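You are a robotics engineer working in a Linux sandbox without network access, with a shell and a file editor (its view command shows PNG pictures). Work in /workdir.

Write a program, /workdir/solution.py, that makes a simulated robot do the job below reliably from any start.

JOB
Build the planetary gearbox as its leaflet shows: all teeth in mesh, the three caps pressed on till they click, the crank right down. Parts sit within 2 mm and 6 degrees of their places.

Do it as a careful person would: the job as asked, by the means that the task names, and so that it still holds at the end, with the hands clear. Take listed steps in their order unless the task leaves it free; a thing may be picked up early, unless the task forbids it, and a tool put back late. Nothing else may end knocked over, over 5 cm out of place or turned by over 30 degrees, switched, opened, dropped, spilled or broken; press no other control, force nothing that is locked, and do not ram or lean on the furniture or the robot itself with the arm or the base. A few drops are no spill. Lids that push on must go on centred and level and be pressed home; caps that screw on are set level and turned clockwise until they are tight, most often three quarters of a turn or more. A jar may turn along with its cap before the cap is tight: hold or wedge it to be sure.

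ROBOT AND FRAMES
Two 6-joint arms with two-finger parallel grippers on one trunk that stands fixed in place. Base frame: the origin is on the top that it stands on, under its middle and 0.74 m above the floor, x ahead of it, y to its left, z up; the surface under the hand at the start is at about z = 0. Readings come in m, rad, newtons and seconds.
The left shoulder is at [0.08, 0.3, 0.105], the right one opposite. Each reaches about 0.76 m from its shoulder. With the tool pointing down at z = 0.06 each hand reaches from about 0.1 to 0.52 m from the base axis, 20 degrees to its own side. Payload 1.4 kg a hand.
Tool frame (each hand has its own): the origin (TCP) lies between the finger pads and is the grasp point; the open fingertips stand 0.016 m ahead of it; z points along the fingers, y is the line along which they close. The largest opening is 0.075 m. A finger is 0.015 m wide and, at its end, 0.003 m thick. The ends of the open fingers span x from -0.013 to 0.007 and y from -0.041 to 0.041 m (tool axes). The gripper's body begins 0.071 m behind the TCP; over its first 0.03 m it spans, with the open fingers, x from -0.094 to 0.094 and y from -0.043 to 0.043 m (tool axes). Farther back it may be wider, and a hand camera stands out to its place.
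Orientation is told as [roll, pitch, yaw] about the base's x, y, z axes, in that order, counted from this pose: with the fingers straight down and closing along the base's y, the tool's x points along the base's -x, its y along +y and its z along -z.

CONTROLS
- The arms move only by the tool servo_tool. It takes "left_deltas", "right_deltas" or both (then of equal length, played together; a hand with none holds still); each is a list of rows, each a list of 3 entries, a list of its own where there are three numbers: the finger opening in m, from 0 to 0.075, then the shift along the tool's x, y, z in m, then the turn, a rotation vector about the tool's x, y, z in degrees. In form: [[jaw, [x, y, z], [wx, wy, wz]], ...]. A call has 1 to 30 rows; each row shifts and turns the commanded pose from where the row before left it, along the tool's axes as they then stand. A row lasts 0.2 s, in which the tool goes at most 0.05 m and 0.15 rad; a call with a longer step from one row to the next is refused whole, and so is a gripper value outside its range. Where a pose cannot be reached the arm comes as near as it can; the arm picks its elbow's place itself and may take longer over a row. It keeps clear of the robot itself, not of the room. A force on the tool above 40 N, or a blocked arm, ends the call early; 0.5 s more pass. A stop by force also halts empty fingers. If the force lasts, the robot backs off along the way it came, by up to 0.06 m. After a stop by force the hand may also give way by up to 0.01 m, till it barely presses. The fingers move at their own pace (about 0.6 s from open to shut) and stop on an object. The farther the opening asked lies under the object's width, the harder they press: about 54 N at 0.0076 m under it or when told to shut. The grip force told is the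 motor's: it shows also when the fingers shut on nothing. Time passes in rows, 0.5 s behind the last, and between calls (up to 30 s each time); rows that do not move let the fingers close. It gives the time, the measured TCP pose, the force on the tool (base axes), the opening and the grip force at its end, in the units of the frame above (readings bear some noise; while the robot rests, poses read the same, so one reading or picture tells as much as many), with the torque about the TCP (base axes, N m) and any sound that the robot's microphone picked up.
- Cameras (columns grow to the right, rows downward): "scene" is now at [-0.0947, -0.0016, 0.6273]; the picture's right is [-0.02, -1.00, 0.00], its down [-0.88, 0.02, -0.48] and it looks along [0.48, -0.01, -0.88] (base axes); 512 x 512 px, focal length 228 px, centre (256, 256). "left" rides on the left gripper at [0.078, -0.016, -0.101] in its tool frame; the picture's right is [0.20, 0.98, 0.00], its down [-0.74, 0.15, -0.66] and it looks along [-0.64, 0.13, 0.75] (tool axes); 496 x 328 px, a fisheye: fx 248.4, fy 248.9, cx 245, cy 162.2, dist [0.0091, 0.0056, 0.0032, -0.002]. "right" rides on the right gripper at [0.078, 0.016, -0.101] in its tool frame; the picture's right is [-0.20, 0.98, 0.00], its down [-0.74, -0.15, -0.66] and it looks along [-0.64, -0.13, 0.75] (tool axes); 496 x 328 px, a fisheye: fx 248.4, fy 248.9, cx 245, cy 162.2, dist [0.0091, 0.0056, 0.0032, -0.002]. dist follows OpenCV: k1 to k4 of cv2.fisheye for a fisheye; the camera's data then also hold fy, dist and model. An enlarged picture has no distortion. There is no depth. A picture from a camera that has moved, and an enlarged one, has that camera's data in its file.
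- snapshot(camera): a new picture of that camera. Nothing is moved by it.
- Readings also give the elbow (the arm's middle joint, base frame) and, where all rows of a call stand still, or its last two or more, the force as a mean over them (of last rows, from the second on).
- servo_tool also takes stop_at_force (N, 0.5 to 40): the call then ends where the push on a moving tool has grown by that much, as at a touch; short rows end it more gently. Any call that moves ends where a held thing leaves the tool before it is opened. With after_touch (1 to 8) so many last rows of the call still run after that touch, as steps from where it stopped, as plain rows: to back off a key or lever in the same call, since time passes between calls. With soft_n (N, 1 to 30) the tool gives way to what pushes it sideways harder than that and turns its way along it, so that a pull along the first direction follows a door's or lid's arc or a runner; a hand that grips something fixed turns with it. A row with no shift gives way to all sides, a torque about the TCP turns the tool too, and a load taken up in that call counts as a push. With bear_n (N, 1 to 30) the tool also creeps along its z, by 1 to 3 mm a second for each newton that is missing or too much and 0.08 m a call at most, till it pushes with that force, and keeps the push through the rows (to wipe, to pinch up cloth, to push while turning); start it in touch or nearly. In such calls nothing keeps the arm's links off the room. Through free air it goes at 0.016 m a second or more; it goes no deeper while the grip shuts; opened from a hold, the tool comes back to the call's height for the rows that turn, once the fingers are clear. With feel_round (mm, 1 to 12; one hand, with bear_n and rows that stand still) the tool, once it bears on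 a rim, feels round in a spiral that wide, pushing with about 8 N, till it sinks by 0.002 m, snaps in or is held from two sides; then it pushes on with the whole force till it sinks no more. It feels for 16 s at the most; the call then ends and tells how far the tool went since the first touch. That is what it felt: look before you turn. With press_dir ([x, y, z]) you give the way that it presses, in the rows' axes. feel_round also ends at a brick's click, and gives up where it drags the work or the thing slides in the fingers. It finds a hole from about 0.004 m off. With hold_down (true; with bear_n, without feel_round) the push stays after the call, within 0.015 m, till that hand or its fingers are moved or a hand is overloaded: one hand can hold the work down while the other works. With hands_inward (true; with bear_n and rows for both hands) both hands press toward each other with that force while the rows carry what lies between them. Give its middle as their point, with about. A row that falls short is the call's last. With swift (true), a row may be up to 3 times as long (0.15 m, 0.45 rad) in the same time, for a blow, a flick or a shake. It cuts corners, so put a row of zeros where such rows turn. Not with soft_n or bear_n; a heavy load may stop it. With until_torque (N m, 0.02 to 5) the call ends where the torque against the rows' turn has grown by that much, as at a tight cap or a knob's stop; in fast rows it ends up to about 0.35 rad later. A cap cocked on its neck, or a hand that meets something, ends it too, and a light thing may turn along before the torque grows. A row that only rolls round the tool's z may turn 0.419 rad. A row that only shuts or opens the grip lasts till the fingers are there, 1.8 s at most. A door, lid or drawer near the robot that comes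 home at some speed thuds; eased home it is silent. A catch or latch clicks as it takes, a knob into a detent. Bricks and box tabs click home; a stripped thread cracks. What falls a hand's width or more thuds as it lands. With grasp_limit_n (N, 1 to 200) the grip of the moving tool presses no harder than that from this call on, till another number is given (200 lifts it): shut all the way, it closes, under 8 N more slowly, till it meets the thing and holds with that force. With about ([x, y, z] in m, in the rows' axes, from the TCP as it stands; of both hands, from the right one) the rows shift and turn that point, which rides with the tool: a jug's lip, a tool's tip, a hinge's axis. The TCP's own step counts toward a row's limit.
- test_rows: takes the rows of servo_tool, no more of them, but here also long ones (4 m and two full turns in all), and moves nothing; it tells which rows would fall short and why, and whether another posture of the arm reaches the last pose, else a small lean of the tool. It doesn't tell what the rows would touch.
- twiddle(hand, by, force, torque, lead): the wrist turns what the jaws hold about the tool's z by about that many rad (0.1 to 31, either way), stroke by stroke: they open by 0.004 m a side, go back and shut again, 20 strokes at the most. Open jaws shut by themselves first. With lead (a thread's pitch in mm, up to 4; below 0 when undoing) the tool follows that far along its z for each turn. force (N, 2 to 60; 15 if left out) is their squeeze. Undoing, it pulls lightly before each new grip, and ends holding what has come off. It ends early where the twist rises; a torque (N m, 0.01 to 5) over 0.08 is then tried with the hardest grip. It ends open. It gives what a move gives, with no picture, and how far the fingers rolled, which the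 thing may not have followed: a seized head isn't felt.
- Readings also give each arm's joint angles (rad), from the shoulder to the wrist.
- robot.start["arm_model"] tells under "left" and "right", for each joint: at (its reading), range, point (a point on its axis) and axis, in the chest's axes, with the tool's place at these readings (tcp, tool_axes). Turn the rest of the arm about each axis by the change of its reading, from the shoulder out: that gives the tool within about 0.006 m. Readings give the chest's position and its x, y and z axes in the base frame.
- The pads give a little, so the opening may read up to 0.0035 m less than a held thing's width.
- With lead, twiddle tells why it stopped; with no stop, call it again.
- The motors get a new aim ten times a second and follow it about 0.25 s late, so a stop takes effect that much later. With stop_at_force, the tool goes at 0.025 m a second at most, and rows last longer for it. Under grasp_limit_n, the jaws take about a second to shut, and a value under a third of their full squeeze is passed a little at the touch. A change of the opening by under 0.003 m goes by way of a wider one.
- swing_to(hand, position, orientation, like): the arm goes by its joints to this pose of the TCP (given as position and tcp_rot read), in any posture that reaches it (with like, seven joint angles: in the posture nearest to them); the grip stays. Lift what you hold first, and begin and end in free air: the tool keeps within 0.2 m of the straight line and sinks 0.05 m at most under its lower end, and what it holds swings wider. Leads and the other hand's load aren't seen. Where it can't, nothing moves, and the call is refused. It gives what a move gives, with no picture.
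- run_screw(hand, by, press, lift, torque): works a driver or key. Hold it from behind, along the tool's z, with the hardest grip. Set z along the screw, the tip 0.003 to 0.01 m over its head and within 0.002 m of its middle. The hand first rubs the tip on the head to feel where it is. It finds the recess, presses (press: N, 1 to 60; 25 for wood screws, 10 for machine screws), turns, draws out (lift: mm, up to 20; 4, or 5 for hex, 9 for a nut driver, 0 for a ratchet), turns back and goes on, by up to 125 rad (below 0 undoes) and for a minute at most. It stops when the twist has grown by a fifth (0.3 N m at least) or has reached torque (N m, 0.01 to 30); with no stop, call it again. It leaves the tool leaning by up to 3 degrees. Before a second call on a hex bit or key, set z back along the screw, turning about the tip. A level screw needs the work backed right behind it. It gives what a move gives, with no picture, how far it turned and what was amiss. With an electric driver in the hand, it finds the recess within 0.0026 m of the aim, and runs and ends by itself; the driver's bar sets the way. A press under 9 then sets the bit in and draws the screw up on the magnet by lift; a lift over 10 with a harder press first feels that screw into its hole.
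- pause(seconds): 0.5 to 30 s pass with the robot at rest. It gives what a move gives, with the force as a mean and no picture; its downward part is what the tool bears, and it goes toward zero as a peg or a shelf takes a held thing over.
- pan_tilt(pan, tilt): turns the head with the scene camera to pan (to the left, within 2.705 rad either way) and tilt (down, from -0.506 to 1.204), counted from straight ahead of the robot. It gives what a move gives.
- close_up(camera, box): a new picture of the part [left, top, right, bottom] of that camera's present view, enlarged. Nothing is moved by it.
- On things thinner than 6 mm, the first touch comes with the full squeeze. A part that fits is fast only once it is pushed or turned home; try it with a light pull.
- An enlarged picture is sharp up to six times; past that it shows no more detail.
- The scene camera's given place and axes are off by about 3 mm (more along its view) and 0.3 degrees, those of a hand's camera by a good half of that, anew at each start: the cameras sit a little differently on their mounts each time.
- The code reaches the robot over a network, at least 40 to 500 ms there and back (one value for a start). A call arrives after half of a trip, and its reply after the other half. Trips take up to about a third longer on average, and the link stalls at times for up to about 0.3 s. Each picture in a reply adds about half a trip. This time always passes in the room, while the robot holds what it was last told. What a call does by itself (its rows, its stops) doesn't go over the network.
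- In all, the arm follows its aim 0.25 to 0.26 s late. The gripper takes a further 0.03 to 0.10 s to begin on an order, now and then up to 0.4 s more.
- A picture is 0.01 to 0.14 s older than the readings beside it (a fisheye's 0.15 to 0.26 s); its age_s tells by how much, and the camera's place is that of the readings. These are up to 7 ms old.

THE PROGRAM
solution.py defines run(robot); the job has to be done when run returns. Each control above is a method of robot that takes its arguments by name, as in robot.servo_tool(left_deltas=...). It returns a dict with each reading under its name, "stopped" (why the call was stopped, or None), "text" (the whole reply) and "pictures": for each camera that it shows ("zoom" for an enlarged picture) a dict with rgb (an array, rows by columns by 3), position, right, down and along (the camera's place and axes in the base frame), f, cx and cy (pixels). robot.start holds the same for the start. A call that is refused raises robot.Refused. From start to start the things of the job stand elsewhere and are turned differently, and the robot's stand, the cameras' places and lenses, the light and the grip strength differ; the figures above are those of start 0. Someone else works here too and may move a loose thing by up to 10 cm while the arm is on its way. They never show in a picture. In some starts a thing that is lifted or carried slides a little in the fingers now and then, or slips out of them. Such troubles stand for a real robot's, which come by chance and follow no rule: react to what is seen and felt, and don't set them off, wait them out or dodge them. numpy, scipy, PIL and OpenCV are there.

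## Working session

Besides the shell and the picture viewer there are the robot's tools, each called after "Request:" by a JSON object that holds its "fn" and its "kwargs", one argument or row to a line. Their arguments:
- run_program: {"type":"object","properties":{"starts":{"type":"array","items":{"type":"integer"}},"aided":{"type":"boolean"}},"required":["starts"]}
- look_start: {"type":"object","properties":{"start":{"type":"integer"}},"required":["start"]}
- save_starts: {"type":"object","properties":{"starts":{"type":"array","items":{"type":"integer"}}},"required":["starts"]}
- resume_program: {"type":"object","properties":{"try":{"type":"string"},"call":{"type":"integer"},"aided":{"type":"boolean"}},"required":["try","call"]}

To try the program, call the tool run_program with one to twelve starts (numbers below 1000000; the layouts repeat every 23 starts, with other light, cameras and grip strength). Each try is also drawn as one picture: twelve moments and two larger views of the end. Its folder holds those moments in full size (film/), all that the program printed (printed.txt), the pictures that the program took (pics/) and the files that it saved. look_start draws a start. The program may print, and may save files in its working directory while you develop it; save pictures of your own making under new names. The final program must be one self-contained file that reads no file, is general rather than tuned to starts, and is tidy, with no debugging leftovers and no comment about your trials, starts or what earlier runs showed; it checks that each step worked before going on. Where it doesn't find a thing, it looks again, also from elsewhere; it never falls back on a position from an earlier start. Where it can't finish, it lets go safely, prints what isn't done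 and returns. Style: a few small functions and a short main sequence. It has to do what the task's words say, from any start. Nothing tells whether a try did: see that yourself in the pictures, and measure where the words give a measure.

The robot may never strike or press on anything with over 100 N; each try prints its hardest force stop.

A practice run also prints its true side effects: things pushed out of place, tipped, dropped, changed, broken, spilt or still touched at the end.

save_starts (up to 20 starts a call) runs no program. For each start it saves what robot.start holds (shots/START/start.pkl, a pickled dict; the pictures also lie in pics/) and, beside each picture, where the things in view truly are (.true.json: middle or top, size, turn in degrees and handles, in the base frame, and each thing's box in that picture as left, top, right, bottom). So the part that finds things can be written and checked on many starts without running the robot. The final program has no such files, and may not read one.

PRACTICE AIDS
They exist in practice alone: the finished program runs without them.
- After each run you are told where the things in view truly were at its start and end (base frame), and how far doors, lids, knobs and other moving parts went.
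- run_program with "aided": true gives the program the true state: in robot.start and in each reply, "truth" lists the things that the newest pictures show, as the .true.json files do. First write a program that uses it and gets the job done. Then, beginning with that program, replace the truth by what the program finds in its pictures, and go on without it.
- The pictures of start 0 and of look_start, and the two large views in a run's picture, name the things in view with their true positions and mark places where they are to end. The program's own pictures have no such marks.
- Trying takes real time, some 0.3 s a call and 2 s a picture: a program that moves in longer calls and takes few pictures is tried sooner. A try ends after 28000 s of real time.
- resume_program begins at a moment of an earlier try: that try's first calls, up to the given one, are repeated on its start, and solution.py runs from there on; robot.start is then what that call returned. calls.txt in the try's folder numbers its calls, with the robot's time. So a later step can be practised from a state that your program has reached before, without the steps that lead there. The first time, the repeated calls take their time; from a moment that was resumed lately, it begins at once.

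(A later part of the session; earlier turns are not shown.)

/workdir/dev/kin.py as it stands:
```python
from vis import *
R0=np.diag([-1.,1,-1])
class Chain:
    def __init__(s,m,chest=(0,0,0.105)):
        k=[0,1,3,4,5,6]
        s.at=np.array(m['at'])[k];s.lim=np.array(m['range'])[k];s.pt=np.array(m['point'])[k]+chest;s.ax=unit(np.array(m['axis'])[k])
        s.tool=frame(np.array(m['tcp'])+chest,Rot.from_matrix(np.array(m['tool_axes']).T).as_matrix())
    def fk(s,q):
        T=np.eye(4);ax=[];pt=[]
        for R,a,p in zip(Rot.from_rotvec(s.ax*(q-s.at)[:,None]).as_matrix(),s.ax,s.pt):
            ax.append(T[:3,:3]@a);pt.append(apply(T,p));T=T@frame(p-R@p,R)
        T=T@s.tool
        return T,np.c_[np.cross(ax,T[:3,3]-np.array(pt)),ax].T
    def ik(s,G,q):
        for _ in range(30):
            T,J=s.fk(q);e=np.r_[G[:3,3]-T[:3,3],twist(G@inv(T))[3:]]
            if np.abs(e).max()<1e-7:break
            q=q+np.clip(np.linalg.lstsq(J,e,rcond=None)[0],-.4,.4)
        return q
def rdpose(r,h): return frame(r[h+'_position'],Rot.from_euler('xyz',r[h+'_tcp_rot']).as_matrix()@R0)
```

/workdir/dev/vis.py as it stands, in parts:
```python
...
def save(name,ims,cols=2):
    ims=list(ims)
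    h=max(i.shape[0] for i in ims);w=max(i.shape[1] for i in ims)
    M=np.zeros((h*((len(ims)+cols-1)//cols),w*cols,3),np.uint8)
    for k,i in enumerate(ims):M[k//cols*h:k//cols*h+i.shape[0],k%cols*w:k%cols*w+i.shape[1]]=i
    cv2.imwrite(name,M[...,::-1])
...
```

```bash
cd /workdir && ls -la . src dev tools runs && cat tools/build.sh && cat src/10_geometry.py src/50_kinematics.py
```

```text
.:
total 60
drwxr-xr-x 11 agent agent 4096 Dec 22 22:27 .
drwxr-xr-x 22 root  root  4096 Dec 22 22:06 ..
-rw-r--r--  1 agent agent 3379 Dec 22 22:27 core.py
drwxr-xr-x  2 agent agent 4096 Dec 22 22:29 dev
drwxr-xr-x  2 agent agent 4096 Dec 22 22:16 geo
drwxr-xr-x  2 agent agent 4096 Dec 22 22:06 pics
drwxr-xr-x 17 agent agent 4096 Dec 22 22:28 runs
drwxr-xr-x 14 agent agent 4096 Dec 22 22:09 shots
-rw-r--r--  1 agent agent 4875 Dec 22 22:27 solution.py
drwxr-xr-x  2 agent agent 4096 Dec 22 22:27 src
drwxr-xr-x  3 agent agent 4096 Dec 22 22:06 start0
drwxr-xr-x  2 agent agent 4096 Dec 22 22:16 tmp
drwxr-xr-x  2 agent agent 4096 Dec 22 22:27 tools

dev:
total 52
drwxr-xr-x  2 agent agent 4096 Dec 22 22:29 .
drwxr-xr-x 11 agent agent 4096 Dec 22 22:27 ..
-rw-r--r--  1 agent agent 1121 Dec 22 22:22 armchar.py
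-rw-r--r--  1 agent agent 1494 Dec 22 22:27 collect.py
-rw-r--r--  1 agent agent 3701 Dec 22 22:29 geo2.py
-rw-r--r--  1 agent agent 1984 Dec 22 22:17 geo_base.py
-rw-r--r--  1 agent agent 2515 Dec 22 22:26 geo_finger.py
-rw-r--r--  1 agent agent 4531 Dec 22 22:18 geo_parts.py
-rw-r--r--  1 agent agent 1224 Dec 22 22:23 j.py
-rw-r--r--  1 agent agent  992 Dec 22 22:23 kin.py
-rw-r--r--  1 agent agent 6991 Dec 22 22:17 vis.py

runs:
total 68
drwxr-xr-x 17 agent agent 4096 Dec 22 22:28 .
drwxr-xr-x 11 agent agent 4096 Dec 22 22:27 ..
drwxr-xr-x  4 agent agent 4096 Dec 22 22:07 001_start0
drwxr-xr-x  4 agent agent 4096 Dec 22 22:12 003_start0
drwxr-xr-x  4 agent agent 4096 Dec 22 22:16 004_start5
drwxr-xr-x  4 agent agent 4096 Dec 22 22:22 005_start2
drwxr-xr-x  4 agent agent 4096 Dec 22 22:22 005_start5
drwxr-xr-x  4 agent agent 4096 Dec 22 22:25 006_start8
drwxr-xr-x  4 agent agent 4096 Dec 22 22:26 007_start7
drwxr-xr-x  4 agent agent 4096 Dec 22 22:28 008_start23
drwxr-xr-x  4 agent agent 4096 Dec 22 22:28 008_start24
drwxr-xr-x  4 agent agent 4096 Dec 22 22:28 008_start26
drwxr-xr-x  4 agent agent 4096 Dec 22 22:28 008_start27
drwxr-xr-x  4 agent agent 4096 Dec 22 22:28 008_start29
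drwxr-xr-x  4 agent agent 4096 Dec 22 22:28 008_start31
drwxr-xr-x  4 agent agent 4096 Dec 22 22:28 008_start32
drwxr-xr-x  4 agent agent 4096 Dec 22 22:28 008_start33

src:
total 16
drwxr-xr-x  2 agent agent 4096 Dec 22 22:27 .
drwxr-xr-x 11 agent agent 4096 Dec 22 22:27 ..
-rw-r--r--  1 agent agent 1539 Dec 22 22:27 10_geometry.py
-rw-r--r--  1 agent agent 1838 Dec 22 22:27 50_kinematics.py

tools:
total 16
drwxr-xr-x  2 agent agent 4096 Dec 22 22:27 .
drwxr-xr-x 11 agent agent 4096 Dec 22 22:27 ..
-rwxr-xr-x  1 agent agent  316 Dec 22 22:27 build.sh
-rw-r--r--  1 agent agent  662 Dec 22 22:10 mont.py
#!/bin/bash
cd /workdir
python3 - "$@" <<'PY'
import glob,sys
core='\n\n'.join(open(f).read() for f in sorted(glob.glob('src/*.py')))
open('core.py','w').write(core)
open('solution.py','w').write('\n\n'.join([core]+[open(f).read() for f in sys.argv[1:]]))
compile(open('solution.py').read(),'solution.py','exec')
PY
"""Builds the planetary gearbox of the leaflet, steering each part home by the hand cameras."""
import cv2
import numpy as np
from numpy.linalg import inv, norm
from scipy.spatial.transform import Rotation

MM, DEG, TAU = 1e-3, np.pi / 180, 2 * np.pi
UP = np.array([0.0, 0.0, 1.0])


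class Trouble(Exception):
    """A step did not go as planned."""


# ---------------------------------------------------------------- poses (4 x 4 matrices)

def frame(p=(0, 0, 0), R=np.eye(3)):
    T = np.eye(4)
    T[:3, :3], T[:3, 3] = R, p
    return T


def turn(vector):
    return frame(R=cv2.Rodrigues(np.array(vector, float))[0])


def rx(a):
    return turn((a, 0, 0))


def ry(a):
    return turn((0, a, 0))


def rz(a):
    return turn((0, 0, a))


def raised(T, height):
    return frame(height * UP) @ T


def apply(T, points):
    return np.asarray(points) @ T[:3, :3].T + T[:3, 3]


def twist(T):
    return np.r_[T[:3, 3], Rotation.from_matrix(T[:3, :3]).as_rotvec()]


def untwist(v):
    return frame(v[:3]) @ turn(v[3:])


def between(A, B):
    """Shift and turn from A to B, in the outer axes."""
    return np.r_[B[:3, 3] - A[:3, 3], twist(B @ inv(A))[3:]]


def moved(T, step):
    return frame(T[:3, 3] + step[:3], (turn(step[3:]) @ T)[:3, :3])


def tilt(T):
    return np.arccos(np.clip(T[2, 2], -1, 1))


def yaw(T):
    return np.arctan2(T[1, 0] - T[0, 1], T[0, 0] + T[1, 1])


def wrap(a, period=TAU):
    return (a + period / 2) % period - period / 2


def unit(v):
    return v / (norm(v, axis=-1, keepdims=True) + 1e-18)
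# ---------------------------------------------------------------- arm kinematics

UPPER_ARM, FOREARM, FOREARM_BEND, WRIST = 0.264, 0.25224, 0.2402, 0.074
SHOULDER_OUT, SHOULDER_UP = 0.02, 0.105
FINGERS_DOWN = ry(np.pi)
WRIST_TO_TOOL = FINGERS_DOWN @ frame((0.044, 0, 0.166))
LOWEST = np.array([-2.55, -1.5, 0.07, -1.51, -1.5, -2.03])
HIGHEST = np.array([2.55, 2.03, 3.02, 1.525, 1.5, 2.03])


def forward(foot, q):
    """Tool pose for the joint angles heading, shoulder, elbow, wrist pitch, wrist roll and spin."""
    fore, pitch = q[1] + q[2] - FOREARM_BEND, q[1] + q[2] + q[3] - np.pi
    out = SHOULDER_OUT + UPPER_ARM * np.sin(q[1]) + FOREARM * np.sin(fore) - WRIST * np.sin(pitch)
    up = SHOULDER_UP + UPPER_ARM * np.cos(q[1]) + FOREARM * np.cos(fore) - WRIST * np.cos(pitch)
    return frame(foot) @ rz(q[0]) @ frame((out, 0, up)) @ ry(pitch) @ rx(q[4]) @ rz(q[5]) @ WRIST_TO_TOOL


def backward(foot, T):
    """Joint angles for a tool pose; beyond reach the arm comes out straight."""
    W = T @ inv(WRIST_TO_TOOL)
    x, y, z = W[:3, 3] - foot
    heading = np.arctan2(y, x)
    R = rz(-heading) @ W
    pitch, roll, spin = np.arctan2(R[0, 2], R[2, 2]), -np.arcsin(R[1, 2]), np.arctan2(R[1, 0], R[1, 1])
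    out, up = np.hypot(x, y) - SHOULDER_OUT + WRIST * np.sin(pitch), z - SHOULDER_UP + WRIST * np.cos(pitch)
    bend = np.arccos(np.clip((out**2 + up**2 - UPPER_ARM**2 - FOREARM**2) / (2 * UPPER_ARM * FOREARM), -1, 1))
    shoulder = np.arctan2(out, up) - np.arctan2(FOREARM * np.sin(bend), UPPER_ARM + FOREARM * np.cos(bend))
    elbow = bend + FOREARM_BEND
    return np.array([heading, shoulder, elbow, pitch + np.pi - shoulder - elbow, roll, spin])


def read_tool(reply, side):
    R = Rotation.from_euler("xyz", reply[side + "_tcp_rot"]).as_matrix()
    return frame(reply[side + "_position"], R) @ FINGERS_DOWN
```

```bash
cd /workdir && cat dev/vis.py
```

```text
import numpy as np, cv2
from scipy.spatial.transform import Rotation as Rot
MM=1e-3
def frame(p=(0,0,0),R=None):
    T=np.eye(4);T[:3,3]=p
    if R is not None:T[:3,:3]=R
    return T
def turn(v): return frame(R=Rot.from_rotvec(v).as_matrix())
def rz(a): return turn([0,0,a])
inv=np.linalg.inv
def apply(T,P): return np.asarray(P)@T[:3,:3].T+T[:3,3]
def twist(T): return np.r_[T[:3,3],Rot.from_matrix(T[:3,:3]).as_rotvec()]
def untwist(v): return frame(v[:3],Rot.from_rotvec(v[3:]).as_matrix())
def unit(v): return v/(np.linalg.norm(v,axis=-1,keepdims=True)+1e-18)
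class View:
    def __init__(s,pic):
        s.rgb=pic['rgb'];s.img=s.rgb.astype(np.float32)
        s.f=pic['f'];s.c=np.array([pic['cx'],pic['cy']])-0.5
        s.pose=frame(pic['position'],Rot.from_matrix(np.c_[pic['right'],pic['down'],pic['along']]).as_matrix())
    def px(s,P): return s.c+s.f*P[...,:2]/P[...,2:]
    def ray(s,uv): return np.r_[(np.array(uv)-s.c)/s.f,1]
def circle(r,n=48,at=(0,0),a0=0):
    a=a0+np.arange(n)*2*np.pi/n
    return np.c_[r*np.cos(a),r*np.sin(a)]+at
def loft(sections,T=None):
    V=np.array([np.c_[xy,np.full(len(xy),z)] for xy,z in sections])*MM
    return V if T is None else apply(T,V)
def lathe(profile,n=48,at=(0,0),a0=0): return loft([(circle(r,n,at,a0),z) for r,z in profile])
def solid(sections,T=None):
    (a,za),(b,zb)=sections[0],sections[-1]
    return loft([(a*0+a.mean(0),za),*sections,(b*0+b.mean(0),zb)],T)
class Mesh:
    def __init__(s,lofts):
        V,Q,E,F=[],[],[],[];nv=nq=0
        for L in lofts:
            m,n=L.shape[:2]
            v=nv+np.arange(m*n).reshape(m,n);w=np.roll(v,-1,1)
            q=nq+np.arange((m-1)*n).reshape(m-1,n)
            V.append(L.reshape(-1,3));Q.append(np.stack([v[:-1],w[:-1],w[1:],v[1:]],-1).reshape(-1,4))
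            E.append(np.stack([v[1:-1],w[1:-1],q[:-1],q[1:]],-1).reshape(-1,4))
            E.append(np.stack([v[:-1],v[1:],q,np.roll(q,1,1)],-1).reshape(-1,4))
            nv+=m*n;nq+=(m-1)*n
        s.V,s.Q,s.E=np.vstack(V),np.vstack(Q),np.vstack(E)
        C=s.V[s.Q];s.mid=C.mean(1)
        s.N=unit(np.cross(C[:,2]-C[:,0],C[:,3]-C[:,1]))
        s.sharp=(s.N[s.E[:,2]]*s.N[s.E[:,3]]).sum(1)<0.6
    def facing(s,T): return ((inv(T)[:3,3]-s.mid)*s.N).sum(1)>0
    def hides(s,T,P,slack=0.4*MM):
        k=s.facing(T);C=apply(T,s.V)[s.Q[k]];N=s.N[k]@T[:3,:3].T
        near=(P-slack*unit(P)).astype(np.float32)
        hid=near@N.T.astype(np.float32)<(C.mean(1)*N).sum(1).astype(np.float32)-0.03*MM
        for i in range(4):
            hid&=near@unit(np.cross(C[:,i],C[:,i-1])).T.astype(np.float32)>=0
        return hid.any(1)
    def samples(s,T,view,others=(),count=900):
        k=s.facing(T);a,b=k[s.E[:,2]],k[s.E[:,3]]
        pick=(a!=b)|(a&s.sharp)
        E=s.E[pick];rim=(a!=b)[pick];ends=np.where(a[pick,None],E[:,:2],E[:,1::-1])
        X=apply(T,s.V)[ends];ok=X[:,:,2].min(1)>0.02
        ends,rim,X=ends[ok],rim[ok],X[ok]
        U=view.px(X);d=U[:,1]-U[:,0];length=np.linalg.norm(d,axis=1);run=np.cumsum(length)
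        at=np.arange(0.5,run[-1],max(2.0,run[-1]/count));i=np.searchsorted(run,at);t=(1-(run[i]-at)/length[i])[:,None]
        P=s.V[ends[i,0]]*(1-t)+s.V[ends[i,1]]*t
        Pc=apply(T,P);uv=view.px(Pc)
        keep=((uv>4)&(uv<len(view.rgb)-5)).all(1)
        for m,M in [(s,T),*others]:
            keep[keep]=~m.hides(M,Pc[keep])
        n=unit(d[i])[:,::-1]*[1,-1]
        s.last=(ends[i][keep],t[keep])
        return P[keep],n[keep],rim[i][keep]
def candidates(view,uv,n,reach,keep=3):
    k=np.arange(-reach-2,reach+2.1,0.5);t=n[:,::-1]*[1,-1]
    prof=0
    for o in(-1,0,1):
        g=(uv[:,None]+k[None,:,None]*n[:,None]+o*t[:,None]).astype(np.float32)
        prof=prof+cv2.remap(view.img,g[...,0],g[...,1],cv2.INTER_CUBIC,borderMode=cv2.BORDER_REPLICATE)/3
    G=np.linalg.norm(prof[:,4:]+prof[:,3:-1]-prof[:,1:-3]-prof[:,:-4],axis=2)/3;k=k[3:-3]
    l,m,r=G[:,:-2],G[:,1:-1],G[:,2:]
    peak=np.where((m>=l)&(m>r)&(m>3)&(m>0.25*m.max(1,keepdims=True)),m,0)
    off=k+0.25*(l-r)/np.minimum(l-2*m+r,-1e-6)
    j=np.argsort(-peak,1)[:,:keep]
    st=np.take_along_axis(peak,j,1)
    return np.where(st>0,np.take_along_axis(off,j,1),1e3),st
def jac(view,T,P,n):
    X=apply(T,P)
    g=view.f/X[:,2:]*np.c_[n,-(n*X[:,:2]).sum(1)/X[:,2]]@T[:3,:3]
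    return np.c_[g,np.cross(P,g)]
def refine(mesh,T,view,others=(),reaches=(12,6,3,2),sd=(0.02,0.2),full=False):
    T0=T;W=np.diag(1/np.repeat(sd,3)**2)
    for reach in reaches:
        P,n,rim=mesh.samples(T,view,others,1500)
        uv=view.px(apply(T,P));off,st=candidates(view,uv,n,reach)
        for scale in reach*np.array([1.2,1,.8,.6,.5,.4]):
            r=off-((view.px(apply(T,P))-uv)*n).sum(1)[:,None]
            w=np.minimum(st/15,1)*np.maximum(1-(r/(1.5*scale))**2,0)**2
            j=w.argmax(1)[:,None];r=np.take_along_axis(r,j,1)[:,0];w=np.take_along_axis(w,j,1)[:,0]
            J=jac(view,T,P,n);ww=w/(3*scale**2)
            T=T@untwist(np.linalg.solve(J.T*ww@J+W,J.T@(ww*r)+W@twist(inv(T)@T0)))
    if full:return T,P,n,r,w,rim
    return T,np.mean(np.abs(r)<1)
def overlay(view,items,scale=2,others=()):
    im=cv2.resize(view.rgb,None,fx=scale,fy=scale,interpolation=cv2.INTER_CUBIC)
    for k,(m,T) in enumerate(items):
        P,n,rim=m.samples(T,view,[x for j,x in enumerate(items) if j!=k]+list(others),1500)
        for u,r in zip((view.px(apply(T,P))+0.5)*scale-0.5,rim):
            cv2.circle(im,tuple(int(x) for x in np.round(u*16)),10,(0,255,0) if r else (0,255,255),-1,cv2.LINE_AA,4)
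    return im
def save(name,ims,cols=2):
    ims=list(ims)
    h=max(i.shape[0] for i in ims);w=max(i.shape[1] for i in ims)
    M=np.zeros((h*((len(ims)+cols-1)//cols),w*cols,3),np.uint8)
    for k,i in enumerate(ims):M[k//cols*h:k//cols*h+i.shape[0],k%cols*w:k%cols*w+i.shape[1]]=i
    cv2.imwrite(name,M[...,::-1])
def bundle(build,par,free,views,Ts,iters=6,reaches=(10,6,4,3,2,2,2,2,2,2),others=None):
    par=dict(par)
    for it in range(iters):
        m=build(**par)
        dV=[(build(**{**par,k:par[k]+0.01}).V-m.V)/0.01 for k in free]
        rows=[];rs=[];ws=[];nf=len(free)
        for i,v in enumerate(views):
            Ts[i],P,n,r,w,rim=refine(m,Ts[i],v,others[i] if others else (),reaches=(reaches[it],),full=True)
            e,t=m.last;J=jac(v,Ts[i],P,n)
            A=np.zeros((len(P),nf+6*len(views)));A[:,nf+6*i:nf+6*i+6]=J*[MM,MM,MM,.01,.01,.01]
            for j,d in enumerate(dV):A[:,j]=((d[e[:,0]]*(1-t)+d[e[:,1]]*t)*J[:,:3]).sum(1)
            rows.append(A);rs.append(r);ws.append(w)
        A=np.vstack(rows);r=np.concatenate(rs);w=np.concatenate(ws)
        H=A.T*w@A+np.eye(A.shape[1])*0.5
        x=np.linalg.solve(H,A.T@(w*r))
        for j,k in enumerate(free):par[k]+=x[j]
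        for i in range(len(views)):Ts[i]=Ts[i]@untwist(x[nf+6*i:nf+6*i+6]*[MM,MM,MM,.01,.01,.01])
    sd=np.sqrt(np.diag(inv(H)))*0.5
    print('rms %.2f inl %.2f'%(np.sqrt((w*r*r).sum()/w.sum()),np.mean(abs(r)<1)),' '.join(f'{k}={par[k]:.2f}({sd[j]:.2f})' for j,k in enumerate(free)))
    return par,Ts
```

```bash
cd /workdir && cat dev/geo_parts.py dev/geo_base.py dev/geo_finger.py dev/collect.py
```

```text
import sys;sys.path.insert(0,'dev')
from vis import *
from geo_base import defaults,L
def tooth(*rw):
    h=np.reshape(rw,(-1,2)).astype(float)
    return np.vstack([h*[1,-1],h[::-1]])
def teeth(n,full,thin,z0,z1,c,a0=0):
    return [solid([(thin,z0),(full,z0+c),(full,z1-c),(thin,z1)],rz(a0+k*2*np.pi/n)) for k in range(n)]
def planet(H=14,ro=15.6,ri=5.4,w0=1.6,r1=18.3,w1=1.7,r2=21.25,w2=0.4,t0=0.6,t1=0.5,r2t=19.8,t2=0.15,c=2.5):
    return Mesh([lathe([(ri+1,0),(ro,0),(ro,H),(ri,H),(ri,0),(ri+1,0)],45)]+teeth(15,tooth(15.3,w0,r1,w1,r2,w2),tooth(15.3,t0,17.6,t1,r2t,t2),0,H,c))
def ring(H=14,ro=62,ri=55.6,r0=50.2,w0=0.8,w1=2.8,r0t=52,t0=0.3,t1=0.9,c=2.5):
    return Mesh([lathe([(ri+1,0),(ro,0),(ro,H),(ri,H),(ri,0),(ri+1,0)],126)]+teeth(42,tooth(r0,w0,55.8,w1),tooth(r0t,t0,55.8,t1),0,H,c))
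def sun(z0=6,z1=20,ro=11.9,w0=1.5,r1=14.6,w1=1.7,r2=17.2,w2=0.4,t0=0.6,t1=0.5,r2t=16,t2=0.15,c=2.5,rs=8,zs=42,rsb=7.5,zsb=43,rh=6.9,zh=51.5,rhb=5.8,H=54,st=3.7):
    return Mesh([lathe([(0,0),(st-1,0),(st,1),(st,z0),(ro,z0),(ro,z1),(rs,z1),(rs,zs),(rsb,zsb),(0,zsb)],36),
      lathe([(rh+.2,zsb),(rh,zsb),(rh,zh),(rhb,H),(0,H)],6,a0=np.pi/6*HEX)]+teeth(12,tooth(11.5,w0,r1,w1,r2,w2),tooth(11.5,t0,14,t1,r2t,t2),z0,z1,c))
def cap(r=8,zs=11.5,H=13,zm=12.6,rb=7.8,zb=0.3):
    return Mesh([lathe([(0,0),(rb,0),(r,zb),(r,zs),(6,(zm*.6+zs*.4)),(4,zm),(0,H)],64)])
def bearing(ro=11,H=7,r1=9.3,r2=6,r3=4,rc=10.6,d=0.3):
    return Mesh([lathe([(5,0),(ro,0),(ro,H-.4),(rc,H),(r1,H),(r1,H-d),(r2,H-d),(r2,H),(r3,H),(r3,0),(5,0)],64)])
def carrier(H=5,rh=17,w=8,Lc=54,ri=9,hr=3.9,pr=33.75):
    a=np.linspace(-np.pi/2,np.pi/2,13);a0=np.arcsin(w/rh);b=np.linspace(a0,2*np.pi/3-a0,11)
    one=np.vstack([np.c_[Lc+w*np.cos(a),w*np.sin(a)],np.c_[rh*np.cos(b),rh*np.sin(b)]])
    Rs=[rz(np.pi/2+k*2*np.pi/3) for k in range(3)]
    out=np.vstack([one@R[:2,:2].T for R in Rs])
    return Mesh([solid([(out,0),(out,H)]),lathe([(ri+1,H),(ri,H),(ri,0)])]+[lathe([(hr+1,H),(hr,H),(hr,0)],24,pr*R[:2,0]) for R in Rs])
def crank(H=8,r0=13,r1=9,Lc=48,rh=7.5,rk=7,zk=31,rkb=5.5,top=33,Lk=48):
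    s=np.arcsin((r0-r1)/Lc);a=np.linspace(-np.pi/2+s,np.pi/2-s,17);b=np.linspace(np.pi/2-s,3*np.pi/2+s,25)
    out=np.vstack([np.c_[Lc+r1*np.cos(a),r1*np.sin(a)],np.c_[r0*np.cos(b),r0*np.sin(b)]])
    return Mesh([solid([(out,0),(out,H)]),lathe([(rh+1,H),(rh,H),(rh,0)],6),lathe([(rk,H),(rk,zk),(rk-.5,(zk+top)/2+.4),(rkb,top),(0,top)],32,(Lk,0))])
def mask(v,kind):
    l=np.log(v.img+4);a=l[...,0]-l[...,1];b=l[...,1]-l[...,2]
    return {'planet':(a>0.45)&(b>0.3),'sun':(b>1.0)&(a<0.35),'cap':(a>0.55)&(b<0.3),'bearing':(a>0.6)&(b<0.3),'crank':(a<-0.2)&(b<-0.2),'ring':(abs(a)<0.08)&(b<0.15)&(l[...,1]>4.6),'carrier':(abs(a)<0.08)&(b<0.1)&(l[...,1]>4.4)}[kind]
def init(v,kind,m,P,yaw,zc,yaws):
    n,lab,st,cen=cv2.connectedComponentsWithStats(mask(v,kind).astype(np.uint8))
    k=1+np.argmax(st[1:,4]/(1+(np.linalg.norm(cen[1:]-248,axis=1)/150)**4))
    uv=st[k,:2]+st[k,2:4]/2
    best=[]
    for dy in yaws:
        T=inv(v.pose)@frame(P)@rz(np.radians(yaw+dy))
        for _ in range(4):
            V=m.V if kind!='bearing' else loft([(circle(9),7)])[0]
            U=v.px(apply(T,V));c=(U.min(0)+U.max(0))/2
            z=T[2,3]*(np.ptp(U,axis=0).sum()/st[k,2:4].sum())
            T[:3,3]=v.ray(v.px(T[:3,3])+uv-c)*z
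        T,s=refine(m,T,v,reaches=(10,7,5,3,2),sd=(0.01,0.05));best.append((s,dy,T))
    print(kind,[(round(s,2),d) for s,d,_ in best])
    return max(best,key=lambda x:x[0])[2]
HEX=0
if __name__=='__main__':
  ims=[]
  for kind,f,ids,P,yaw,yaws,fix in(
   ('planet',planet,(39,41),(0.255,0.192,0),-80,(0,8,16),('r2',)),
   ('ring',ring,(43,46),(0.373,0.242,0),-75,(0,2,4,6),('ro',)),
   ('sun',sun,(13,15,17),(0.133,-0.161,0),-15,(0,15,30,45),('H','rs','st')),
   ('cap',cap,(35,37),(0.358,0.139,0),0,(0,),('r',)),
   ('bearing',bearing,(19,22),(0.241,-0.147,0.018),0,(0,),('ro','H')),
   ('carrier',carrier,(25,28),(0.373,-0.181,0.019),-83,(0,30,60,90),('pr',)),
   ('crank',crank,(31,33),(0.345,0.069,0),-119,(0,),('r0',))):
    views=[View(L[i][3]) for i in ids];m=f()
    Ts=[init(v,kind,m,P,yaw,0,yaws) for v in views]
    if kind in('ring','carrier'):
        views+=[View(L[i+1][3]) for i in ids];Ts=Ts+Ts
    par=defaults(f);free=[k for k in par if k not in fix]
    for _ in range(2):par,Ts=bundle(f,par,free,views,Ts,9,reaches=(6,5,4,3,3,3,2,2,2))
    ims+=[overlay(views[i],[(f(**par),Ts[i])],1.5) for i in range(2)]
  pickle_=0
  save('tmp/a.png',[ims[i] for i in(0,1,3,5)]);save('tmp/b.png',[ims[i] for i in(7,9,10,13)])
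import sys;sys.path.insert(0,'dev')
from vis import *
import pickle
L=pickle.load(open('runs/004_start5/log.pkl','rb'))
def rect(x0,x1,y): return np.array([[x0,-y],[x1,-y],[x1,y],[x0,y]],float)
def base(h=72,cr=12,t=6,si=11.5,so=14,sz=9,pr=33.75,fr=8,fz=14,r1=5,z1=29,r1b=4.5,z1b=30,r2=3.5,z2=43,r2b=2.5,z2b=45,l0=54,l1=62.5,l1b=63.5,l2=66,lw=9,lz=14,lz1=19,lz2=21,only=False):
    a=np.linspace(0,np.pi/2,9)
    q=np.c_[h-cr+cr*np.cos(a),h-cr+cr*np.sin(a)]
    out=np.vstack([q@rz(k*np.pi/2)[:2,:2].T for k in range(4)])
    ls=[solid([(out,0),(out,t)])]
    if only:return Mesh(ls)
    ls.append(lathe([(so+1,t),(so,t),(so,sz),(si,sz),(si,t),(si-1,t)]))
    for k in range(3):
        R=rz(np.pi/2+k*2*np.pi/3)
        ls.append(lathe([(fr+1,t),(fr,t),(fr,fz),(r1,fz),(r1,z1),(r1b,z1b),(r2,z1b),(r2,z2),(r2b,z2b),(0,z2b)],32,pr*R[:2,0]))
        R=R@rz(np.pi)
        ls.append(solid([(rect(l0,l1,lw),t),(rect(l0,l1,lw),lz)],R))
        ls.append(solid([(rect(l1,l2,lw),t),(rect(l1,l2,lw),lz1),(rect(l1b,l2,lw),lz2)],R))
    return Mesh(ls)
import inspect
def defaults(f): return {k:v.default for k,v in inspect.signature(f).parameters.items()}
if __name__=='__main__':
    W=frame([0.189,0.026,0])@rz(np.radians(-51))
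    views=[];Ts=[]
    for i in(1,4,7,10):
        v=View(L[i][3]);T=inv(v.pose)@W
        T,s=refine(base(only=True),T,v,reaches=(40,30,20,10,5))
        T,s=refine(base(),T,v,reaches=(5,3))
        E=W@inv(T)@inv(v.pose);p=np.array(L[i][4]['right_position'])
        print(s,(apply(E,p)-p)*1e3,np.degrees(twist(E)[3:]))
        views+=[v,View(L[i+1][3])];Ts+=[T,T]
    par=defaults(base)
    free=[k for k in par if k not in('h','only')]
    par,Ts=bundle(base,par,free,views,Ts,8)
    par,Ts=bundle(base,par,free,views,Ts,8)
    for i in range(0,8,2):print(np.round(twist(inv(Ts[i])@Ts[i+1])*1e3,2))
    m=base(**par)
    for v in views: v.rgb=(255*(v.rgb/255)**0.6).astype(np.uint8)
    save('tmp/a.png',[overlay(views[i],[(m,Ts[i])],1.5) for i in(2,5,6,7)])
import sys;sys.path.insert(0,'dev')
from kin import *
import pickle
np.set_printoptions(precision=2,suppress=True,linewidth=200)
# z, xfront, xback, inner, outer front, outer back
S0=np.array([[-42,10,-50,1.5,22,14],[-24,8.5,-32,0.7,13,9],[-6,7,-18,0,5.5,5.5],[14.5,5,-5,0,2.6,2.6],[16,4,-3.8,0.2,1.5,1.5]],float)
def fingers(S,gap):
    out=[]
    for s in(1,-1):
        out.append(solid([((np.array([[xb,yi],[xf,yi],[xf,yf],[xb,yb]])+[0,gap*500])[::s]*[1,s],z) for z,xf,xb,yi,yf,yb in S]))
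    return Mesh(out)
if __name__=='__main__':
  L=pickle.load(open('runs/007_start7/log.pkl','rb'))
  obs=[];Ts={}
  tips=[(335,321),(350,291),(287,290),(313,307),(293,310),(307,301)]
  for i,l in enumerate(L):
    v=View(l[3]);T=inv(v.pose)@rdpose(l[4],'right');gap=l[4]['right_finger_gap'];print(gap,end=' ')
    key='own' if l[0]=='h' else i
    if l[0]=='l':
        c=[apply(T,[0,s*(gap/2+.001),.016]) for s in(1,-1)]
        c=min(c,key=lambda x:x[2]) if i<6 else min(c,key=lambda x:x[0]/x[2])
        T[:3,3]+=v.ray(tips[i//2])*c[2]-c
    Ts[key]=T;obs.append((v,gap,key))
  T0=dict(Ts);keys=list(Ts);S=S0.copy()
  free=[(i,j) for i in range(5) for j in range(6) if (j>0 or i==2)]
  for reach in(20,15,12,10,8,8,6,6,4,4,3,3,2,2):
    A_=[];r_=[];w_=[];nf=len(free)
    for v,gap,key in obs:
        m=fingers(S,gap);T=Ts[key]
        P,n,rim=m.samples(T,v);e,t=m.last
        off,st=candidates(v,v.px(apply(T,P)),n,reach,1);r=off[:,0]
        w=rim*(P[:,2]>-0.041)*np.maximum(1-(r/reach)**2,0)**2*(st[:,0]>8)
        J=jac(v,T,P,n);A=np.zeros((len(P),nf+6*len(keys)));k=nf+6*keys.index(key);A[:,k:k+6]=J*[MM,MM,MM,.01,.01,.01]
        for j,f in enumerate(free):
            S2=S.copy();S2[f]+=1;d=fingers(S2,gap).V-m.V
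            A[:,j]=((d[e[:,0]]*(1-t)+d[e[:,1]]*t)*J[:,:3]).sum(1)
        A_.append(A);r_.append(r);w_.append(w)
    A=np.vstack(A_);r=np.concatenate(r_);w=np.concatenate(w_)
    pw=np.r_[np.full(nf,3.0),np.concatenate([[30]*3+[1e5]*3 if k=='own' else [1]*3+[20]*3 for k in keys])]
    x0=np.r_[[S0[f]-S[f] for f in free],np.concatenate([twist(inv(Ts[k])@T0[k])/[MM,MM,MM,.01,.01,.01] for k in keys])]
    x=np.linalg.solve(A.T*w@A+np.diag(pw),A.T@(w*r)+pw*x0)
    for j,f in enumerate(free):S[f]+=x[j]
    for i,k in enumerate(keys):Ts[k]=Ts[k]@untwist(x[nf+6*i:nf+6*i+6]*[MM,MM,MM,.01,.01,.01])
  print(np.sqrt((w*r*r).sum()/w.sum()));print(S);print(twist(inv(T0['own'])@Ts['own'])*1e3)
  save('tmp/a.png',[overlay(obs[i][0],[(fingers(S,obs[i][1]),Ts[obs[i][2]])],1) for i in(0,4,6,1,3,7)],3)
import pickle
def run(robot):
    foot={'left':np.array([.06,.3,0]),'right':np.array([.06,-.3,0])}
    aim={h:backward(foot[h],read_tool(robot.start,h)) for h in foot}
    log=[];last={}
    def go(h,q,jaw=0.075):
        n=int(np.abs(q-aim[h]).sum()/0.1)+1
        Ts=[forward(foot[h],x) for x in np.linspace(aim[h],q,n+1)];aim[h]=q
        rows=[[jaw,twist(inv(a)@b)[:3].tolist(),(twist(inv(a)@b)[3:]/DEG).tolist()] for a,b in zip(Ts,Ts[1:])]+[[jaw,[0,0,0],[0,0,0]]]
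        for i in range(0,len(rows),30):
            r=robot.servo_tool(**{h+'_deltas':rows[i:i+30]});last.update(r)
            if r['stopped'] or 'reach' in r['text']:print(r['text'])
    def shot(tag,cam,box):
        r=robot.close_up(camera=cam,box=[float(b) for b in box])
        log.append((tag,cam,box,r['pictures']['zoom'],{k:v for k,v in last.items() if k not in('truth','pictures','text')},r['truth']))
    for h,s in(('left',1),('right',-1)):
        for jaw in(0.075,0.03):
            go(h,np.array([s*0.9,0.25,1.4,1.45,0,0]),jaw);shot('finger',h,[140,70,350,280])
        go(h,np.array([0.9 if s>0 else -2.3,0.4,1.25,1.45,0,0]))
    sc=robot.start['pictures']['scene']
    g=np.array([[x,y,0] for x in np.linspace(-.02,.54,15) for y in np.linspace(-.7,.46,30)])
    X=(g-sc['position'])@np.c_[sc['right'],sc['down'],sc['along']];uv=256+sc['f']*X[:,:2]/X[:,2:]
    for i,j in np.unique(np.clip(uv//128,0,3),axis=0):shot('tile','scene',[i*128,j*128,i*128+128,j*128+128])
    pickle.dump(log,open('log.pkl','wb'))
```

View /workdir/start0/pics/000_scene.png

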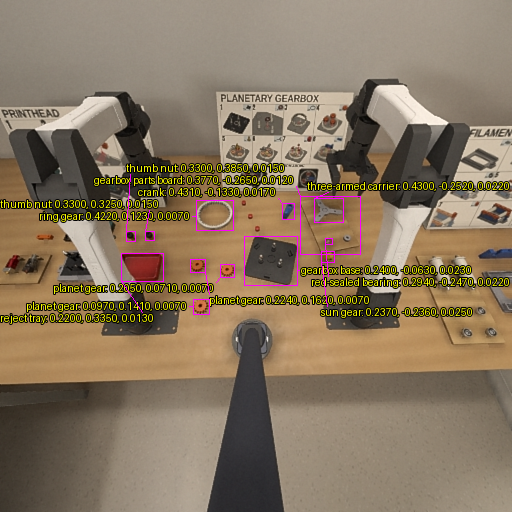

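```bash
cd /workdir && ls tmp geo pics | head -50; python3 -c "
import json
d=json.load(open('shots/0/pics/000_scene.true.json'))
print(d.keys())
for t in d['things']: print(t)
"
```

```text
geo:
00.png
01.png
02.png
03.png
04.png
05.png
06.png
07.png
08.png
09.png
10.png
11.png
12.png
13.png
14.png
15.png
16.png
17.png
18.png
19.png
20.png
21.png
22.png
23.png
24.png
25.png
26.png
27.png
28.png
29.png
30.png
31.png
32.png
33.png
34.png
35.png
36.png
37.png
38.png
39.png
40.png
41.png
42.png
43.png
44.png
45.png
46.png
47.png
48.png
dict_keys(['time_s', 'things'])
{'name': 'gearbox base', 'centre': [0.24, -0.063, 0.023], 'size': [0.144, 0.144, 0.045], 'yaw': -105.0, 'tilt': 0, 'foot_top_z': [0.0, 0.045], 'box': [244, 236, 297, 285]}
{'name': 'red-sealed bearing', 'centre': [0.294, -0.247, 0.022], 'size': [0.022, 0.022, 0.007], 'yaw': -79.0, 'tilt': 0, 'foot_top_z': [0.018, 0.025], 'box': [325, 238, 332, 244]}
{'name': 'ring gear', 'centre': [0.422, 0.123, 0.007], 'size': [0.124, 0.124, 0.014], 'yaw': -81.0, 'tilt': 0, 'foot_top_z': [0.0, 0.014], 'box': [196, 200, 233, 230]}
{'name': 'planet gear', 'centre': [0.205, 0.071, 0.007], 'size': [0.042, 0.042, 0.014], 'yaw': -161.0, 'tilt': 0, 'foot_top_z': [0.0, 0.014], 'box': [220, 264, 234, 277]}
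{'name': 'planet gear', 'centre': [0.224, 0.162, 0.007], 'size': [0.042, 0.042, 0.014], 'yaw': -74.0, 'tilt': 0, 'foot_top_z': [0.0, 0.014], 'box': [190, 259, 205, 272]}
{'name': 'planet gear', 'centre': [0.097, 0.141, 0.007], 'size': [0.042, 0.042, 0.014], 'yaw': 34.0, 'tilt': 0, 'foot_top_z': [0.0, 0.014], 'box': [193, 299, 209, 314]}
{'name': 'sun gear', 'centre': [0.237, -0.236, 0.025], 'size': [0.034, 0.034, 0.054], 'yaw': -102.0, 'tilt': 28, 'foot_top_z': [-0.008, 0.059], 'box': [321, 251, 334, 262]}
{'name': 'three-armed carrier', 'centre': [0.43, -0.252, 0.022], 'size': [0.108, 0.096, 0.005], 'yaw': -71.0, 'tilt': 0, 'foot_top_z': [0.019, 0.024], 'box': [314, 198, 343, 222]}
{'name': 'crank', 'centre': [0.431, -0.133, 0.017], 'size': [0.07, 0.026, 0.033], 'yaw': 154.0, 'tilt': 0, 'foot_top_z': [0.0, 0.033], 'box': [282, 203, 294, 219]}
{'name': 'post cap', 'centre': [0.357, -0.024, 0.007], 'size': [0.016, 0.016, 0.013], 'yaw': -100.0, 'tilt': 0, 'foot_top_z': [0.0, 0.013]}
{'name': 'post cap', 'centre': [0.472, 0.022, 0.007], 'size': [0.016, 0.016, 0.013], 'yaw': 52.0, 'tilt': 0, 'foot_top_z': [0.0, 0.013]}
{'name': 'post cap', 'centre': [0.41, -0.001, 0.007], 'size': [0.016, 0.016, 0.013], 'yaw': -124.0, 'tilt': 0, 'foot_top_z': [0.0, 0.013]}
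{'name': 'thumb nut', 'centre': [0.33, 0.325, 0.015], 'size': [0.022, 0.022, 0.029], 'yaw': -90.0, 'tilt': 0, 'foot_top_z': [0.0, 0.029], 'box': [145, 231, 154, 240]}
{'name': 'gearbox parts board', 'centre': [0.377, -0.265, 0.012], 'size': [0.13, 0.22, 0.024], 'yaw': -79.0, 'tilt': 0, 'foot_top_z': [0.0, 0.024], 'box': [300, 196, 360, 254]}
{'name': 'thumb nut', 'centre': [0.33, 0.385, 0.015], 'size': [0.022, 0.022, 0.029], 'yaw': -90.0, 'tilt': 0, 'foot_top_z': [0.0, 0.029], 'box': [126, 231, 135, 241]}
{'name': 'reject tray', 'centre': [0.22, 0.335, 0.013], 'size': [0.12, 0.085, 0.025], 'yaw': -90.0, 'tilt': 0, 'foot_top_z': [0.0, 0.025], 'box': [121, 253, 163, 281]}
```

```bash
cd /workdir && cat > dev/stitch.py <<'E'
import pickle,numpy as np,cv2,sys
def stitch(path):
    L=pickle.load(open(path,'rb'));M=np.zeros((2048,2048,3),np.uint8)
    for l in L:
        if l[0]=='tile':
            b=[int(x*4) for x in l[2]];M[b[1]:b[3],b[0]:b[2]]=l[3]['rgb'];p=dict(l[3]);p['cx']+=b[0];p['cy']+=b[1]
    p['rgb']=M
    return p,L
if __name__=='__main__':
    p,L=stitch(sys.argv[1]);cv2.imwrite('tmp/a.png',p['rgb'][600:1450,300:1900,::-1])
E
python3 dev/stitch.py runs/008_start26/log.pkl
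python3 - <<'E'
import pickle,sys
sys.path.insert(0,'/workdir/dev')
from vis import *
L=pickle.load(open('/workdir/runs/004_start5/log.pkl','rb'))
save('/workdir/tmp/b.png',[L[i][3]['rgb'] for i in (1,13,19,25,35,39)],3)
print([(i,l[0],l[2]) for i,l in enumerate(L) if i in (1,13,19,25,35,39)])
E
```

```text
[(1, 'base', [np.float64(131.15206701082488), 0, np.float64(361.1520670108249), np.float64(207.83912309109525)]), (13, 'sun', [np.float64(176.89082803693915), np.float64(9.165845457454083), np.float64(296.8908280369392), np.float64(129.16584545745408)]), (19, 'bearing', [np.float64(178.3051035000828), 0, np.float64(263.3051035000828), np.float64(84.89899077793909)]), (25, 'carrier', [np.float64(119.2555435127311), 0, np.float64(319.2555435127311), np.float64(174.35403402592857)]), (35, 'cap', [np.float64(210.4177052759743), np.float64(60.94768760348491), np.float64(290.4177052759743), np.float64(140.9476876034849)]), (39, 'planet', [np.float64(202.2098033086677), 0, np.float64(312.2098033086677), np.float64(108.3975019387804)])]
```

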